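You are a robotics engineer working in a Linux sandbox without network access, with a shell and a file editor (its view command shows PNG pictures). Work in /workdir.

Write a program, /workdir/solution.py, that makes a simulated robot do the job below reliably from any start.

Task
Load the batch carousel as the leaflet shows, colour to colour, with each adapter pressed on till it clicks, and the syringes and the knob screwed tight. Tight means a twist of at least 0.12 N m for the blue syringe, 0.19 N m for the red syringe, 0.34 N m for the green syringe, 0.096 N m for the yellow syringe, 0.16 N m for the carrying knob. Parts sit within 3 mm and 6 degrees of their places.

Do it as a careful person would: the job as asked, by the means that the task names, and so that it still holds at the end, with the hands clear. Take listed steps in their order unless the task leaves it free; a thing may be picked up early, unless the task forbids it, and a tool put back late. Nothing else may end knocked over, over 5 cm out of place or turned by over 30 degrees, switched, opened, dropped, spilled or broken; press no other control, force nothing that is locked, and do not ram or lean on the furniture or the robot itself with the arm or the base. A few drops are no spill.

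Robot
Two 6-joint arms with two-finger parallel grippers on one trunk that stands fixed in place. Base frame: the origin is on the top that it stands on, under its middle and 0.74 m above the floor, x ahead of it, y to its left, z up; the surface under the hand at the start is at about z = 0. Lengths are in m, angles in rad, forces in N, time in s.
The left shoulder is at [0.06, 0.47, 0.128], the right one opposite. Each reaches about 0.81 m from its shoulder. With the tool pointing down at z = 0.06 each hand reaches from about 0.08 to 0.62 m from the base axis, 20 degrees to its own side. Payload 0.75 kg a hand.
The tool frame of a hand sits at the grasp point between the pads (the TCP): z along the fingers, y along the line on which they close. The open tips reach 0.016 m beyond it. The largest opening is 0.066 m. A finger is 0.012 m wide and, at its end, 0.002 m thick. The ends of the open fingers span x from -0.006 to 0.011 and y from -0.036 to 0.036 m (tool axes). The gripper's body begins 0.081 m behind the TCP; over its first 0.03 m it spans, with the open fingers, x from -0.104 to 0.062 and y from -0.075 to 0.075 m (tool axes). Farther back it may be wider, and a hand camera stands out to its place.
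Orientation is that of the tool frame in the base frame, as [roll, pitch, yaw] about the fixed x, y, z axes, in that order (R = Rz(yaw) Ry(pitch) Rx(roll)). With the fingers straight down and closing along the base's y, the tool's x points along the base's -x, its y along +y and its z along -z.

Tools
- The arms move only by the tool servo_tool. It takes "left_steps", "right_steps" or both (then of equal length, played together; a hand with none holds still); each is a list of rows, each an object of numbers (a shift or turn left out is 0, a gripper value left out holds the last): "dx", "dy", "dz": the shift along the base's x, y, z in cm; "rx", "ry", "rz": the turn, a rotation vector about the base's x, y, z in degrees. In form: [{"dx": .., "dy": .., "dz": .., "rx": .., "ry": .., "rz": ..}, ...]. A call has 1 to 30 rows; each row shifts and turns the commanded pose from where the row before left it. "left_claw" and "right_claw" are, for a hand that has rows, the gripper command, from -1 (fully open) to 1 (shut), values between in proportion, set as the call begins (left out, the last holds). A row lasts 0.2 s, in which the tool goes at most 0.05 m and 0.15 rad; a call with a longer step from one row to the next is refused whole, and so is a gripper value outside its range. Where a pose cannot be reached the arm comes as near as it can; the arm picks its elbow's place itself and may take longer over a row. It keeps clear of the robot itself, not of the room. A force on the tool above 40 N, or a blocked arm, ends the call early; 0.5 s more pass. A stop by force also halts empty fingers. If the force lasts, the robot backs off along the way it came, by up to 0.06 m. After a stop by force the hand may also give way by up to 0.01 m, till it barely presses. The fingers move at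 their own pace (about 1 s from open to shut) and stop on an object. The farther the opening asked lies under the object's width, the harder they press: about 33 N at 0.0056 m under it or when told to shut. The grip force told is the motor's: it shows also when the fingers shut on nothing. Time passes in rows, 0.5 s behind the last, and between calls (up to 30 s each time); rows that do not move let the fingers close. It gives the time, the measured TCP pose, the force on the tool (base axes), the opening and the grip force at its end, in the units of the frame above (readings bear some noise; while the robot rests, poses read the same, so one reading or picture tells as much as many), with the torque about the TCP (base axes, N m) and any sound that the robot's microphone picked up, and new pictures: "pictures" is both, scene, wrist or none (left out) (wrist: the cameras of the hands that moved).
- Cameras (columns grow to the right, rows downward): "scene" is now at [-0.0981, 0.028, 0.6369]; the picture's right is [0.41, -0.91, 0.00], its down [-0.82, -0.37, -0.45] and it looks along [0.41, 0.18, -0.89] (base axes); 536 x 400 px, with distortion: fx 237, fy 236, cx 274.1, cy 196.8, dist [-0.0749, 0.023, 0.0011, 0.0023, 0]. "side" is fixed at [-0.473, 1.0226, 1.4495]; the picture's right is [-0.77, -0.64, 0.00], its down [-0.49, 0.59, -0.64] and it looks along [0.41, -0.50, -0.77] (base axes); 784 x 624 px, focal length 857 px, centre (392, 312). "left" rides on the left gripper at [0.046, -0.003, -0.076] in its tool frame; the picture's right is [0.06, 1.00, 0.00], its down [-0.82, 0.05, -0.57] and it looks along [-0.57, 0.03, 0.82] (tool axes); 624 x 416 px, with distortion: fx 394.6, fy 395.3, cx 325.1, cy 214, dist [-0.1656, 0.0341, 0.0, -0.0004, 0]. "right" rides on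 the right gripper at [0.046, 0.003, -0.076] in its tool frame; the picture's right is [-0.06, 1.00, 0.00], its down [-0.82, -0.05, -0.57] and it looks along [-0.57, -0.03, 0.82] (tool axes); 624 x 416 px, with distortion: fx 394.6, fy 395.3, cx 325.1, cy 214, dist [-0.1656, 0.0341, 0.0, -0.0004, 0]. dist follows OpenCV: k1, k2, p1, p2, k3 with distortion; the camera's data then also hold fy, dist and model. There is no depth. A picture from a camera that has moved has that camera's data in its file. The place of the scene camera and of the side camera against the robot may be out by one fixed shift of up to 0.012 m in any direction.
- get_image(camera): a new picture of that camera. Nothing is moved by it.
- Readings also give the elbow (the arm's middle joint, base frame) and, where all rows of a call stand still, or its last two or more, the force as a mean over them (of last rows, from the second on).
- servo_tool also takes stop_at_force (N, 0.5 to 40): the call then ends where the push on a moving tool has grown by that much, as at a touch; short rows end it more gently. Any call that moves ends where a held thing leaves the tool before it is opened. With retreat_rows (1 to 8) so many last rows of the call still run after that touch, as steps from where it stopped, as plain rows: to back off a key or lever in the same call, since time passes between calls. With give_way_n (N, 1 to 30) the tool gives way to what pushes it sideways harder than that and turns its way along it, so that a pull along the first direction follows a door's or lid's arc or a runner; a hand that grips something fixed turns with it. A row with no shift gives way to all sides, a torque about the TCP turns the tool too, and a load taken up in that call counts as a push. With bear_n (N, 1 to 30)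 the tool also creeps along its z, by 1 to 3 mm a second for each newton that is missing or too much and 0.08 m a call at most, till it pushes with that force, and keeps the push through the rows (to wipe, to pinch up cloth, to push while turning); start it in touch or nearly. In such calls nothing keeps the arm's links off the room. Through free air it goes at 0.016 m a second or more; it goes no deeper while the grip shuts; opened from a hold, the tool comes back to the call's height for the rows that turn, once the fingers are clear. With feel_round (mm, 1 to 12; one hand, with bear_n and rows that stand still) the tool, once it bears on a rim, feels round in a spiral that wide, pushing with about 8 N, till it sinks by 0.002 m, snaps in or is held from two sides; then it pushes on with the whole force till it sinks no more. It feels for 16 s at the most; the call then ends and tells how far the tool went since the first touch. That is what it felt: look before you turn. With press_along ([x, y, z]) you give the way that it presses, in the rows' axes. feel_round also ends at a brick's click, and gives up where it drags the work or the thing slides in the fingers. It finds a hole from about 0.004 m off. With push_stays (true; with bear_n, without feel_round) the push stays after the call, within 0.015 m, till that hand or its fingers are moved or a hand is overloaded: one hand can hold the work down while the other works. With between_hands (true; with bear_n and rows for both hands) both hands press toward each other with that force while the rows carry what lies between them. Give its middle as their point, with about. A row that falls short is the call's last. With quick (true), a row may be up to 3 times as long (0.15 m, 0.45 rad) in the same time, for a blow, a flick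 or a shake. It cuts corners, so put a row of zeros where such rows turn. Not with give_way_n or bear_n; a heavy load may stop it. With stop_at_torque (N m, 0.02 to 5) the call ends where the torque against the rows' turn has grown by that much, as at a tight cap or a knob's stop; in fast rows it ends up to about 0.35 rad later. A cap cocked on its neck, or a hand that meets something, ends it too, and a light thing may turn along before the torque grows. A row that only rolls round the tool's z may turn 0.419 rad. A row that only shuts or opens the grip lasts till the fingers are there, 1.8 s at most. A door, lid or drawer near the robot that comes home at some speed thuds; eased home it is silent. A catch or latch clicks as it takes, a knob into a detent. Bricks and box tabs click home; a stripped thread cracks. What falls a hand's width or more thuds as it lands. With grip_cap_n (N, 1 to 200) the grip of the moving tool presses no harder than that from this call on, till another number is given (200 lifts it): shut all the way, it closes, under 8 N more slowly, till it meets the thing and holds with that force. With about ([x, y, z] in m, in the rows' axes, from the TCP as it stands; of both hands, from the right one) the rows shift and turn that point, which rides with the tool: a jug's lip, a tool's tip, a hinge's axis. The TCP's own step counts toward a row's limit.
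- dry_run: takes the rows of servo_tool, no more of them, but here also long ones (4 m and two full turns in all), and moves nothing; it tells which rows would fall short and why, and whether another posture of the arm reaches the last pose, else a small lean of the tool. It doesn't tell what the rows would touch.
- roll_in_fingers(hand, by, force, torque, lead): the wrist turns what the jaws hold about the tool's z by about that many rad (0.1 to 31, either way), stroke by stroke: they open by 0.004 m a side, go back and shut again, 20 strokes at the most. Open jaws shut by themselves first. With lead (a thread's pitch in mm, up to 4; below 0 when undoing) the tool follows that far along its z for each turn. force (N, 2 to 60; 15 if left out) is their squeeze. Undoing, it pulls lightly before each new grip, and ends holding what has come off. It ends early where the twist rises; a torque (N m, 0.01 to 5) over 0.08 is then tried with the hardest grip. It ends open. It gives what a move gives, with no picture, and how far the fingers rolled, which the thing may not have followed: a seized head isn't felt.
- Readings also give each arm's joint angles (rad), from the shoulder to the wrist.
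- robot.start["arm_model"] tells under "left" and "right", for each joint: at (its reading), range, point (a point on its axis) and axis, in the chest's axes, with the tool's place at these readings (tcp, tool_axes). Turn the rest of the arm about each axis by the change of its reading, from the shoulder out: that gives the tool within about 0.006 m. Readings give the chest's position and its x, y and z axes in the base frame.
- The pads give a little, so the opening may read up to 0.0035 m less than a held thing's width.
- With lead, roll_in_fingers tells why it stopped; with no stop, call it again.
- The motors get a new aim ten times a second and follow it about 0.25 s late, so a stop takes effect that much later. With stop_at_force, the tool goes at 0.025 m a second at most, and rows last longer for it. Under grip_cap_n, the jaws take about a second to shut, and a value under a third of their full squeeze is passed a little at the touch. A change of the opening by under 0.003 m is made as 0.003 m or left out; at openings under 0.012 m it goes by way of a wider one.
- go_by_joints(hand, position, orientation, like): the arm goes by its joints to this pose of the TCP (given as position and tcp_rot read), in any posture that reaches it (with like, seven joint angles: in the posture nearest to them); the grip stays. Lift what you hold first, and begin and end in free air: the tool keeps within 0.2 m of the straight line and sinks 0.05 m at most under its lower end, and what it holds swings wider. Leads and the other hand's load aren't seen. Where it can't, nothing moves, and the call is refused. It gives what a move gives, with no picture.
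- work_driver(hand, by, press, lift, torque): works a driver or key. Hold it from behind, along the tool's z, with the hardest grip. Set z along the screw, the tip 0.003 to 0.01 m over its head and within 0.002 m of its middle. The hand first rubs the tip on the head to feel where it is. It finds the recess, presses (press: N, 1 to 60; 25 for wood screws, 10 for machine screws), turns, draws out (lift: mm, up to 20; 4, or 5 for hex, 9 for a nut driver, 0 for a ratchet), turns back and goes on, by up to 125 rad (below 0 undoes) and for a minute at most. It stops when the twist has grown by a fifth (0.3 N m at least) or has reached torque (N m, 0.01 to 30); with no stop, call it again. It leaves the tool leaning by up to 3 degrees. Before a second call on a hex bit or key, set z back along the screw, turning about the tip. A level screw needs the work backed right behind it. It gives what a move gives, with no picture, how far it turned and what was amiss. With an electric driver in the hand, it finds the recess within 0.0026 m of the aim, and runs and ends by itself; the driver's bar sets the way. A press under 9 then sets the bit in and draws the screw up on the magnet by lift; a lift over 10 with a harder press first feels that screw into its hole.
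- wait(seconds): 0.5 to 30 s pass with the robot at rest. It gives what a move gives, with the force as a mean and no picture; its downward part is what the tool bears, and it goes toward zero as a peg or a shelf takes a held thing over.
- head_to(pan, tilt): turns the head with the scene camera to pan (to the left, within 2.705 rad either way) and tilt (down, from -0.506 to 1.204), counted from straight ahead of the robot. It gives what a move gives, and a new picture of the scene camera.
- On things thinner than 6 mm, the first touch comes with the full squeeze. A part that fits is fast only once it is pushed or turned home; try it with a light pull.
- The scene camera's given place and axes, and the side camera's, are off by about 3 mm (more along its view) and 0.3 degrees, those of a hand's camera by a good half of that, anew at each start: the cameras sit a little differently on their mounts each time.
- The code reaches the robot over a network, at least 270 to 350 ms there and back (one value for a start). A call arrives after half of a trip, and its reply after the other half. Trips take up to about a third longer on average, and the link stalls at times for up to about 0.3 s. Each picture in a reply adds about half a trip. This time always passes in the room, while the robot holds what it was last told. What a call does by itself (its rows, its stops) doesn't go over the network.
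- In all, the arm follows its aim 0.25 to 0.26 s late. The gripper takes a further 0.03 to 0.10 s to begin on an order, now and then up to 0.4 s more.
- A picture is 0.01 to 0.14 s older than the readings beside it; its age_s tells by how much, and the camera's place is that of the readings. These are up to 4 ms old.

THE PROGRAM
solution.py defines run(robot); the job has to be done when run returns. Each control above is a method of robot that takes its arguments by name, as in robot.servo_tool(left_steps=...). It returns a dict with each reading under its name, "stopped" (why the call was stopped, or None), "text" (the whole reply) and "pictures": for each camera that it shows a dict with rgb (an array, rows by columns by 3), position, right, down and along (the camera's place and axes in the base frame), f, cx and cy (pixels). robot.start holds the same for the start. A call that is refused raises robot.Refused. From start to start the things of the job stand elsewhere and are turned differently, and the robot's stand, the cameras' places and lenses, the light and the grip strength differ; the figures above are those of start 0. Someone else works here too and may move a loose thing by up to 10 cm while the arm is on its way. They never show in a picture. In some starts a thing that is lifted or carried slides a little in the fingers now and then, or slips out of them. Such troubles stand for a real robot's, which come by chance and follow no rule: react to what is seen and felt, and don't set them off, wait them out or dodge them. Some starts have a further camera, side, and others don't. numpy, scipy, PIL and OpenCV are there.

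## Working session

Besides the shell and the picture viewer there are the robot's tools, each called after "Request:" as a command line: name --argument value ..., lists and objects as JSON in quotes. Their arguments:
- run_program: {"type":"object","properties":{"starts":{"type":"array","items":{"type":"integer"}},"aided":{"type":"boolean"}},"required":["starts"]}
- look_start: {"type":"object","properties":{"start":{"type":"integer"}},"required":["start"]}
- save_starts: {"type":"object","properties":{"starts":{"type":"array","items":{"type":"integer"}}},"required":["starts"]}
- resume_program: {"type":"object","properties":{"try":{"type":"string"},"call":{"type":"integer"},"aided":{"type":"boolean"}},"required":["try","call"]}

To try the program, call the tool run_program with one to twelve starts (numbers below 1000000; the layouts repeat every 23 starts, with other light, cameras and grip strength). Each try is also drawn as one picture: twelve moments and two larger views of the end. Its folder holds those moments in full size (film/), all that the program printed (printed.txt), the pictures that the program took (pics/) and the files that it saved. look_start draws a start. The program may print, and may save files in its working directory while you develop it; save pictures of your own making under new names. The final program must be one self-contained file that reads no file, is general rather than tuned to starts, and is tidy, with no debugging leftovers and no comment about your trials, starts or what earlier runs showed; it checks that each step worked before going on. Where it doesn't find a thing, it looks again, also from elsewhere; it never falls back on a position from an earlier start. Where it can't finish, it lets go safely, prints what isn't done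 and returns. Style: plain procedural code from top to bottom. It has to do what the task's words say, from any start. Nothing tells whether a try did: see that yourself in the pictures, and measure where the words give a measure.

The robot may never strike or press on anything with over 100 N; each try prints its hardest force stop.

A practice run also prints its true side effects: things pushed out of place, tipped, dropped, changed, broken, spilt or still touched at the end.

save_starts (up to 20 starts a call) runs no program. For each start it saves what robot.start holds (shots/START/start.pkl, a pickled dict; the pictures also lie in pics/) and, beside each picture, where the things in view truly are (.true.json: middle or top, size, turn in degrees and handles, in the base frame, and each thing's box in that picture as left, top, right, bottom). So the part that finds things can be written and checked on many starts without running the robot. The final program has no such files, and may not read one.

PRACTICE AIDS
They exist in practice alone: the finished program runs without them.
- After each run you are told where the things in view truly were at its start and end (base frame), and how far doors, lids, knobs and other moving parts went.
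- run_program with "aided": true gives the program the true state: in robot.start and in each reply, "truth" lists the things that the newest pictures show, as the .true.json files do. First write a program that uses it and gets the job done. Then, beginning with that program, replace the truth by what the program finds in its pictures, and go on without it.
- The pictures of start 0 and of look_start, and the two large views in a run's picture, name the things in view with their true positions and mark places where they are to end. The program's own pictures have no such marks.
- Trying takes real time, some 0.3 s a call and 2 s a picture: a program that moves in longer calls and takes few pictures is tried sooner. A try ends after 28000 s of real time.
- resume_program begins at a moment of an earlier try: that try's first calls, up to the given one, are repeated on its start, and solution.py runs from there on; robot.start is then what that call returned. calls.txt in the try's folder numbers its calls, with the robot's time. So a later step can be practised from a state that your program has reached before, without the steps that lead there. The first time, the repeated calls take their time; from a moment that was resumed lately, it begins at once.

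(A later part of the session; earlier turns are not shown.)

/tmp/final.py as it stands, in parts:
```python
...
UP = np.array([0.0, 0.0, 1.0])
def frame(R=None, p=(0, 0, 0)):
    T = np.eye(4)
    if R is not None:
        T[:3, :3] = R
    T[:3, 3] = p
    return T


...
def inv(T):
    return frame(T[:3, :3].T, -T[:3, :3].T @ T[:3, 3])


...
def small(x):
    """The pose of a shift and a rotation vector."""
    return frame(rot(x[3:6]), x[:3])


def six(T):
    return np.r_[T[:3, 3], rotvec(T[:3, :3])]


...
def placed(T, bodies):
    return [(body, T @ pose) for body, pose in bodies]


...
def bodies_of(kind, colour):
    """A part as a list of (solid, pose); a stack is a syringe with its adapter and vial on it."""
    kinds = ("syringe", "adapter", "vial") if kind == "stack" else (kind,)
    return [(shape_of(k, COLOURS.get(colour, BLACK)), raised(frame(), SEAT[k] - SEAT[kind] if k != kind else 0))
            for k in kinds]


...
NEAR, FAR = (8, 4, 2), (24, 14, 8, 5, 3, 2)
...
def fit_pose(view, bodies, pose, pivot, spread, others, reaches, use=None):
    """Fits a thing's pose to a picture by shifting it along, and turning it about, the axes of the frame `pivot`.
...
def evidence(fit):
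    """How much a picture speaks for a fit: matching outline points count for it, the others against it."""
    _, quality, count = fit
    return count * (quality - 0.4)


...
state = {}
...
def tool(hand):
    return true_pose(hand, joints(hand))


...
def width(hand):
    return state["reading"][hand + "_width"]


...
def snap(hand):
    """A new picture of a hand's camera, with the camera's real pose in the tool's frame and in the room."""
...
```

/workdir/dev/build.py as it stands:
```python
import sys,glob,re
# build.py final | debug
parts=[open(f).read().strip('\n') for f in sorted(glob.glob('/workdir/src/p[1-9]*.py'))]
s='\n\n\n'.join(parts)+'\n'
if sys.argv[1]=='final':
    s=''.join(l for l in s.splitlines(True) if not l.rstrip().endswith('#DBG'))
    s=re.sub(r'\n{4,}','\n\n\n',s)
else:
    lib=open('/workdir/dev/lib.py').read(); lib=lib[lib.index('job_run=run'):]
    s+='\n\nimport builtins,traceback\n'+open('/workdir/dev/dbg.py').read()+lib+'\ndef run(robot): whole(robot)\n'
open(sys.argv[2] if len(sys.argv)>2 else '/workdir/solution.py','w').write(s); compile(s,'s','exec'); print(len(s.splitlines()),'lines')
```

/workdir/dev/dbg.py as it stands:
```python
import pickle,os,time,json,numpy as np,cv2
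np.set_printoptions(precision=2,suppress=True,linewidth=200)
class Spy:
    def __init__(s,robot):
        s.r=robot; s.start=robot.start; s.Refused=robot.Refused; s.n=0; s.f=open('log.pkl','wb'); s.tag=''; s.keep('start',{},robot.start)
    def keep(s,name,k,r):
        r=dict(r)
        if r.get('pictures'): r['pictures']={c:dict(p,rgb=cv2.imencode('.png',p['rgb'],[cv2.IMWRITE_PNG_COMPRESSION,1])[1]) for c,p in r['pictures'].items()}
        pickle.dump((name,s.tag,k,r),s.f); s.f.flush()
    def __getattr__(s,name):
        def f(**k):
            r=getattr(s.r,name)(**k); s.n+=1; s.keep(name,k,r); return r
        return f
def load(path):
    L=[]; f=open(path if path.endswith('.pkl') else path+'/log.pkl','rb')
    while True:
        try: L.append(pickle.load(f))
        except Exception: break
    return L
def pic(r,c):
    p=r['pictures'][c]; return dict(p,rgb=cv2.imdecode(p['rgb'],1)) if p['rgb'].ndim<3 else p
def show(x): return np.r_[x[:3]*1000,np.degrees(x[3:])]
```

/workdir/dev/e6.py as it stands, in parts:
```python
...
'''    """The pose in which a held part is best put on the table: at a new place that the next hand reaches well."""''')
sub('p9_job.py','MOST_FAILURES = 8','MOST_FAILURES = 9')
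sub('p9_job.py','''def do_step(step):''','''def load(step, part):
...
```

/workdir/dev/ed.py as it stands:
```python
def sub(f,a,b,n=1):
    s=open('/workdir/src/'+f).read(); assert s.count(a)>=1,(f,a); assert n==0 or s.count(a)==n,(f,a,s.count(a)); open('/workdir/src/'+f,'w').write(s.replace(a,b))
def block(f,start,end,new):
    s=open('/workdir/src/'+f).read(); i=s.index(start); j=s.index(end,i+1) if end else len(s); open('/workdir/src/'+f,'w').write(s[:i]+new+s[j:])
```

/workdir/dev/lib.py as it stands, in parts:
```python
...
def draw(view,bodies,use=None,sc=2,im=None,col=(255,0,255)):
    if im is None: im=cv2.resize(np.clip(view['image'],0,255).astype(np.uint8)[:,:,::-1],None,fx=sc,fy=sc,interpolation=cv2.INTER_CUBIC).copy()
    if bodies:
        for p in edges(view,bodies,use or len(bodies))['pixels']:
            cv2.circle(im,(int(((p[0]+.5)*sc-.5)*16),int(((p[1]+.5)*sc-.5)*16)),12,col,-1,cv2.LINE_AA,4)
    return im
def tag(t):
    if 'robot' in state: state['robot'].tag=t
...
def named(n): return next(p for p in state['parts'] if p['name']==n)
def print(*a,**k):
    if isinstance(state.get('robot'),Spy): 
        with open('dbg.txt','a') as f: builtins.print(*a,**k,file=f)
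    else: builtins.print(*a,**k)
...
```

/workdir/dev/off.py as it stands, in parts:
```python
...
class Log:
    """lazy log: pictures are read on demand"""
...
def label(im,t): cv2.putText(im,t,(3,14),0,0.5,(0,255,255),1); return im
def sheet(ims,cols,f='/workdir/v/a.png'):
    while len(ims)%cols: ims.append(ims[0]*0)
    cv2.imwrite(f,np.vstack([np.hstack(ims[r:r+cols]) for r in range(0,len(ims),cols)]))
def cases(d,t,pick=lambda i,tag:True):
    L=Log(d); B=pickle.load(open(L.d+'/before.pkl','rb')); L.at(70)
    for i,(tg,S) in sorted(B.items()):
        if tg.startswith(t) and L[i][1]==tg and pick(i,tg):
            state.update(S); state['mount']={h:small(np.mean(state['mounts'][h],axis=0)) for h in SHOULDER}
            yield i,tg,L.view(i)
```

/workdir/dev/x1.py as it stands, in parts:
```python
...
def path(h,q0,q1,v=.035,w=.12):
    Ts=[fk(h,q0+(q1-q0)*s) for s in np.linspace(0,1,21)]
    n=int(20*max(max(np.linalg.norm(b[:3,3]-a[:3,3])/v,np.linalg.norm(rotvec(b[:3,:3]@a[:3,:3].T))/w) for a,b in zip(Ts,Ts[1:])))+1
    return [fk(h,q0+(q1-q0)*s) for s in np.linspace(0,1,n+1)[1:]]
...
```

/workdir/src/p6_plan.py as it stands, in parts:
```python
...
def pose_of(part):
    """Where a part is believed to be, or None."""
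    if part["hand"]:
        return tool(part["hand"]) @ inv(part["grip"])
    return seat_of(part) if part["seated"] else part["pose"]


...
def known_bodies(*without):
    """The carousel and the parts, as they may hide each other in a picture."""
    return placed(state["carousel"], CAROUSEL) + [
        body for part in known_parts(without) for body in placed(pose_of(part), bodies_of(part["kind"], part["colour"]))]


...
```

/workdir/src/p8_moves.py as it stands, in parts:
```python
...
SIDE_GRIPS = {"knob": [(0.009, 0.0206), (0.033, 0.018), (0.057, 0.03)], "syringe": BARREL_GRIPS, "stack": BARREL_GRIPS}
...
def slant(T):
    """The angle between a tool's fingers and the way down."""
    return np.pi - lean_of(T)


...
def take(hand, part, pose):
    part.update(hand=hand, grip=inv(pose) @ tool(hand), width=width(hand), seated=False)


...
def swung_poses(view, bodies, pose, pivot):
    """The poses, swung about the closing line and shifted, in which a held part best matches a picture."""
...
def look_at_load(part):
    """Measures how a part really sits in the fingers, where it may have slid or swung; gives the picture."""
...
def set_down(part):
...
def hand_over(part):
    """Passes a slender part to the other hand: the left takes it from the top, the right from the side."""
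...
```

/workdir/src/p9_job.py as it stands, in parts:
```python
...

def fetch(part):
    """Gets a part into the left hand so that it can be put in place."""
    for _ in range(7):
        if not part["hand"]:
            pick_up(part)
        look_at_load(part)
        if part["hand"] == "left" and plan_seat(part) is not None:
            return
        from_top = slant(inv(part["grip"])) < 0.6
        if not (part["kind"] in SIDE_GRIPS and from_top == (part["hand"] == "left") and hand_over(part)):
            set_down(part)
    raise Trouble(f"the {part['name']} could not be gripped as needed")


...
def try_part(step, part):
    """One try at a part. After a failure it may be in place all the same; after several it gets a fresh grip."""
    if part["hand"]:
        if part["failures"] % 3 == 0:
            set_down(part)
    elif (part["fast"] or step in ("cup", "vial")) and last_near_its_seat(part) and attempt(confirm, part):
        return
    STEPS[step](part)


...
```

```bash
cd /workdir/dev; cat > v16.py <<'E'
from off import *
ims=[]
for i,tg,v in cases('037_start71','',lambda i,t:640<i<660 or 733<i<750):
    p=named('yellow syringe'); print(i,tg,p['hand'],width('left'),width('right'))
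    ims.append(label(draw(v,placed(pose_of(p),bodies_of('syringe','yellow')),sc=1),f'{i} {tg}'))
sheet(ims[:9],3)
L=Log('037_start71')
for i in range(646,657):
    r=L[i][3]; print(i,L[i][0],r.get('left_width'),r.get('right_width'),r.get('left_contact_force'),r.get('right_contact_force'))
E
python3 v16.py; cat /tmp/replay37.txt
```

```text
643 held yellow syringe right 0.0661 0.0152
645 meet yellow syringe right 0.0661 0.0152
647 meet yellow syringe right 0.0661 0.0152
655 held yellow syringe left 0.0152 0.0141
657 held yellow syringe left 0.0152 0.0141
734 meet yellow syringe right 0.0657 0.0156
736 meet yellow syringe right 0.0657 0.0156
746 held yellow syringe left 0.0156 0.0296
748 held yellow syringe left 0.0156 0.0296
646 servo_tool 0.0661 0.0152 [2.0, -3.3, 2.2] [-0.5, 1.9, 1.5]
647 get_image None None None None
648 servo_tool 0.0422 0.0152 [-0.4, 0.8, -1.3] [0.3, 0.8, 0.3]
649 servo_tool 0.0422 0.0152 [-1.2, -1.3, 0.3] [0.5, 1.1, 0.3]
650 servo_tool 0.0422 0.0152 [-3.8, 3.9, -3.0] [0.4, 1.1, -0.8]
651 servo_tool 0.0152 0.0 [0.5, -1.2, 2.9] [-0.6, 0.5, 2.1]
652 servo_tool 0.0152 0.0141 [-3.6, 3.5, 0.0] [0.2, -1.3, -1.1]
653 servo_tool 0.0152 0.0141 [-3.1, 4.3, -0.8] [0.6, 2.6, 0.9]
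654 servo_tool 0.0152 0.0141 [-3.0, 2.7, -1.5] [-3.5, -0.9, -1.4]
655 get_image None None None None
656 servo_tool 0.0152 0.0141 [-5.2, 6.7, 0.4] [-2.9, -1.4, -1.3]
/workdir/runs/037_start71 220 off 0
```

View /workdir/v/a.png

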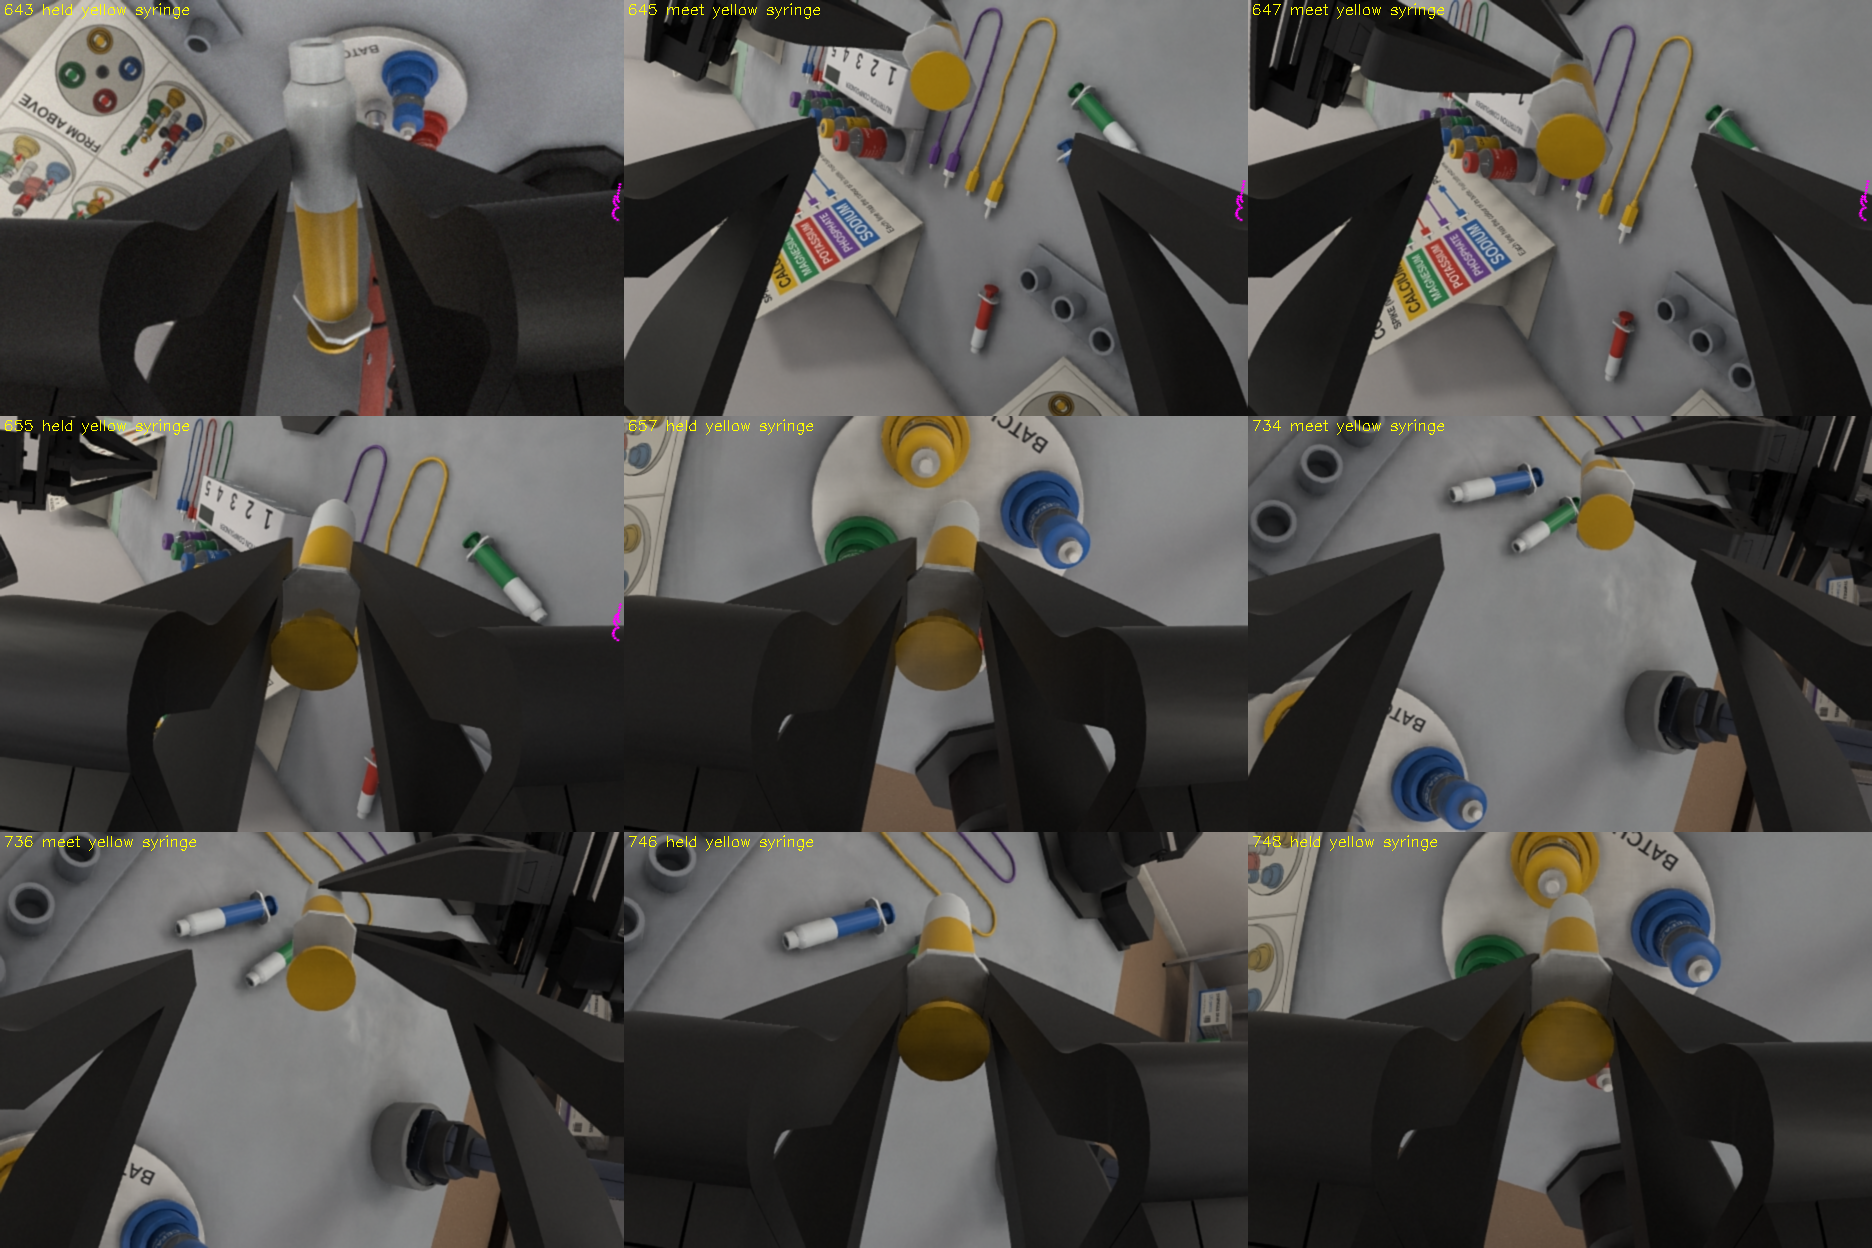

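```bash
cd /workdir/dev; cat > v17.py <<'E'
import re,glob,numpy as np,collections,sys
Q=collections.defaultdict(list)
for d in sorted(glob.glob(f'/workdir/runs/{sys.argv[1]}_start*')):
    name=''
    for l in open(d+'/dbg.txt'):
        m=re.match(r'^(\w+ \w+|knob) \d+ \d+$',l)
        if m: name=m.group(1)
        m=re.match(r'\s+held \[(.*)\] (\S+) (\S+) (\d+) width (\S+) (\d+)',l)
        if m:
            x=np.array(m.group(1).split(),float); q=max(float(m.group(2)),float(m.group(3))); Q[name.split()[-1]].append(q)
            if abs(x[3:]).max()>3 or q<0.5 or abs(x[:3]).max()>3.5: print(d[-2:],name,l.strip())
for k,v in Q.items(): print(k,len(v),np.percentile(v,[0,2,10,50]).round(2))
E
python3 v17.py 037; cat /tmp/replay37.txt
```

```text
71 yellow syringe held [-3.2  3.7 -1.1 -0.2 -5.4 -0. ] 0.05 0.24 160 width 0.0152 655
71 yellow syringe held [-1.1  4.1 -3.1 -0.1 -5.6 -0. ] 0.11 0.34 119 width 0.0152 657
71 yellow syringe held [ 1.5  0.6 -9.2  0.1 -2.5  0. ] 0.07 0.34 113 width 0.0148 670
71 yellow syringe held [-1.3  3.6 -3.1 -0.1 -6.  -0. ] 0.1 0.33 126 width 0.0148 673
71 yellow syringe held [ 1.9  0.5 -9.2  0.1 -2.4  0. ] 0.11 0.36 110 width 0.0148 683
71 yellow syringe held [-1.7  3.7 -3.4 -0.1 -5.7 -0. ] 0.08 0.33 123 width 0.0148 686
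71 green syringe held [ 1.7  0.4 -0.1 -0.7  3.1  0. ] 0.52 0.74 172 width 0.0156 943
73 green syringe held [ 1.5 -0.  -4.8 -0.   1.6 -0.2] 0.51 0.58 285 width 0.0156 745
75 green syringe held [ 0.1 -0.6  0.3 -0.2  0.2  0. ] 0.48 0.46 153 width 0.0157 541
78 knob held [  2.3   0.7  -1.8   0.1 -12.7   0. ] 0.64 0.93 96 width 0.029 95
79 yellow syringe held [-3.5 -0.  -0.1 -1.1  3.3  0. ] 0.37 0.72 170 width 0.0154 838
80 green syringe held [-0.6  0.4  0.7  0.   4.3  0.3] 0.46 0.82 294 width 0.0152 850
91 knob held [ 0.3  0.3  0.4  0.3 -5.   0. ] 0.68 0.88 91 width 0.0277 119
91 blue syringe held [-3.9  0.6  0.8 -0.2  3.5  0. ] 0.35 0.64 180 width 0.0156 1076
knob 73 [0.64 0.66 0.72 0.83]
cup 144 [0.83 0.9  0.93 0.99]
vial 141 [0.7  0.77 0.84 0.96]
adapter 138 [0.73 0.75 0.84 0.95]
syringe 453 [0.24 0.54 0.62 0.73]
/workdir/runs/037_start71 220 off 0
```

```bash
cd /workdir/dev; python3 - <<'E'
from ed import *
block('p8_moves.py','def look_at_load(part):','def plan_set_down','''def look_at_load(part):
    """Measures how a part really sits in the fingers, where it may have slid or swung; gives the picture."""
    hand, bodies, believed = part["hand"], bodies_of(part["kind"], part["colour"]), pose_of(part)
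    tag("held " + part["name"])  #DBG
    view = snap(hand)
    pivot, others = tool(hand) @ frame(None, UP * 0.008), known_bodies(part)
    kept = fit_pose(view, bodies, believed, pivot, [0.002] * 3 + [0.008, 0.008, 0.004], others, NEAR)
    starts = [believed] + (swung_poses(view, bodies, believed, pivot) if kept[1] < 0.8 else [])
    fits = [fit_pose(view, bodies, start, pivot, [0.004, 0.002, 0.004, 0.008, 0.05, 0.008], others, FAR[1:])
            for start in starts]
    if max(fits, key=evidence)[1] < 0.5:
        fits += [fit_pose(view, bodies, believed @ small([0, 0, along, 0, 0, 0]), pivot, [0.004] * 3 + [0.06] * 3, others, FAR)
                 for along in np.arange(-0.015, 0.016, 0.005)]
    slid = max(fits, key=evidence)
    has_slid = evidence(slid) > evidence(kept) + 5 + 0.04 * kept[2] and slid[1] * slid[2] > 1.15 * kept[1] * kept[2]
    pose, quality, count = slid if has_slid else kept
    print("   held", show(six(inv(pivot) @ pose @ inv(believed) @ pivot)).round(1), round(kept[1], 2), round(slid[1], 2), count, "width", width(hand), state["robot"].n, kept[2], slid[2])  #DBG
    if quality > 0.45 and count > 30:
        take(hand, part, pose)
    return view


''')
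E
cat > v10.py <<'E'
from off import *
import lib
for s,I in (('037_start71',(655,657,670,943)),('037_start78',(95,)),('037_start91',(119,1076)),('036_start47',(93,868)),('036_start60',(998,)),('036_start64',(1122,)),('036_start62',(996,))):
  if not os.path.exists(f'/workdir/runs/{s}/before.pkl'): continue
  for i,tg,v in cases(s,'held',lambda i,t:i in I):
    part=named(tg[5:]); lib.snap=lambda h:v
    class R: n=i
    state['robot']=R; print(s,tg,end=''); look_at_load(part); del state['robot']
E
python3 v10.py; cat /tmp/replay37.txt
```

```text
037_start71 held yellow syringe   held [-6.4  1.  -1.  -4.2 -0.4 -0.1] 0.05 0.77 164 width 0.0152 655 164 164
037_start71 held yellow syringe   held [-6.3  1.1 -1.1 -4.2 -0.5 -0.1] 0.07 0.82 116 width 0.0152 657 129 116
037_start71 held yellow syringe   held [-4.6  1.1 -3.2 -4.2 -2.3 -0. ] 0.1 0.74 108 width 0.0148 670 118 108
037_start71 held green syringe   held [ 1.4  0.6 -0.2 -0.6  3.   0. ] 0.53 0.74 172 width 0.0156 943 167 172
036_start47 held knob   held [ 0.4  0.5  1.2 -0.1  3.9  0. ] 0.68 0.9 136 width 0.028 93 131 136
036_start47 held yellow syringe   held [ 0.   1.4  6.9  0.3 45.6  0.7] 0.1 0.83 179 width 0.015 868 339 179
036_start60 held blue syringe   held [-4.9  0.9  2.9 -0.3  6.1  0. ] 0.44 0.64 205 width 0.0164 998 174 205
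036_start64 held blue syringe   held [-0.1 -0.   0.3  0.   0.  -0. ] 0.59 0.67 152 width 0.0155 1122 152 138
036_start62 held red syringe   held [-0.7 -0.7  3.6  0.  17.6  0.2] 0.14 0.7 288 width 0.0155 996 301 288
/workdir/runs/037_start71 220 off 0
```

```bash
cd /workdir/dev; python3 - <<'E'
from ed import *
sub('p9_job.py','''def fetch(part):''','''def change_hands(part):
    """Passes a slender part on where its grip allows that; else sets the part down, to be taken anew."""
    from_top = slant(inv(part["grip"])) < 0.6
    if not (part["kind"] in SIDE_GRIPS and from_top == (part["hand"] == "left") and hand_over(part)):
        set_down(part)


def fetch(part):''')
sub('p9_job.py','''            return
        from_top = slant(inv(part["grip"])) < 0.6
        if not (part["kind"] in SIDE_GRIPS and from_top == (part["hand"] == "left") and hand_over(part)):
            set_down(part)
    raise''','''            return
        change_hands(part)
    raise''')
sub('p9_job.py','''        if part["failures"] % 3 == 0:
            set_down(part)
''','''        if part["failures"] % 4 == 0:
            set_down(part)
        elif part["failures"] % 2 == 0:
            change_hands(part)
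''')
E
ps aux | grep replay | head -3; cat /tmp/replay37.txt; uptime
```

```text
agent     8917  0.0  0.0   4320  2676 ?        S    22:20   0:00 grep replay
/workdir/runs/037_start71 220 off 0
/workdir/runs/037_start78 205 off 0
 22:20:34 up 12:44,  0 users,  load average: 1.17, 0.94, 0.71
```

```bash
cd /workdir/dev; sleep 100; python3 v10.py | cut -c1-130 | grep -E "78|91"; cd ..; python3 dev/build.py final /tmp/final.py; python3 dev/names.py /tmp/final.py | grep -v shadows; python3 dev/build.py debug; wc -l solution.py /tmp/final.py; cat /tmp/replay37.txt; df -h /workdir | tail -1; du -sh runs
```

```text
037_start78 held knob   held [ 1.   0.3  0.3 -0.2  0.1 -0. ] 0.65 0.94 134 width 0.029 95 134 95
2015 lines
unused set()
long lines 0
2138 lines
  2138 solution.py
  2015 /tmp/final.py
  4153 total
/workdir/runs/037_start71 220 off 0
/workdir/runs/037_start78 205 off 0
/dev/vda        252G  7.9G   74G  10% /
6.3G	runs
```

```bash
cd /workdir/dev; while ! grep -q start91 /tmp/replay37.txt; do sleep 5; done; pkill -f replay.py; python3 v10.py | cut -c1-130 | grep -E "start91"
```

```text
037_start91 held knob   held [-0.6  0.   0.7 -0.3 -0.1 -0. ] 0.67 0.89 112 width 0.0277 119 112 96
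037_start91 held blue syringe   held [-4.3  0.   1.7 -0.2  3.6  0. ] 0.34 0.64 180 width 0.0156 1076 158 180
```

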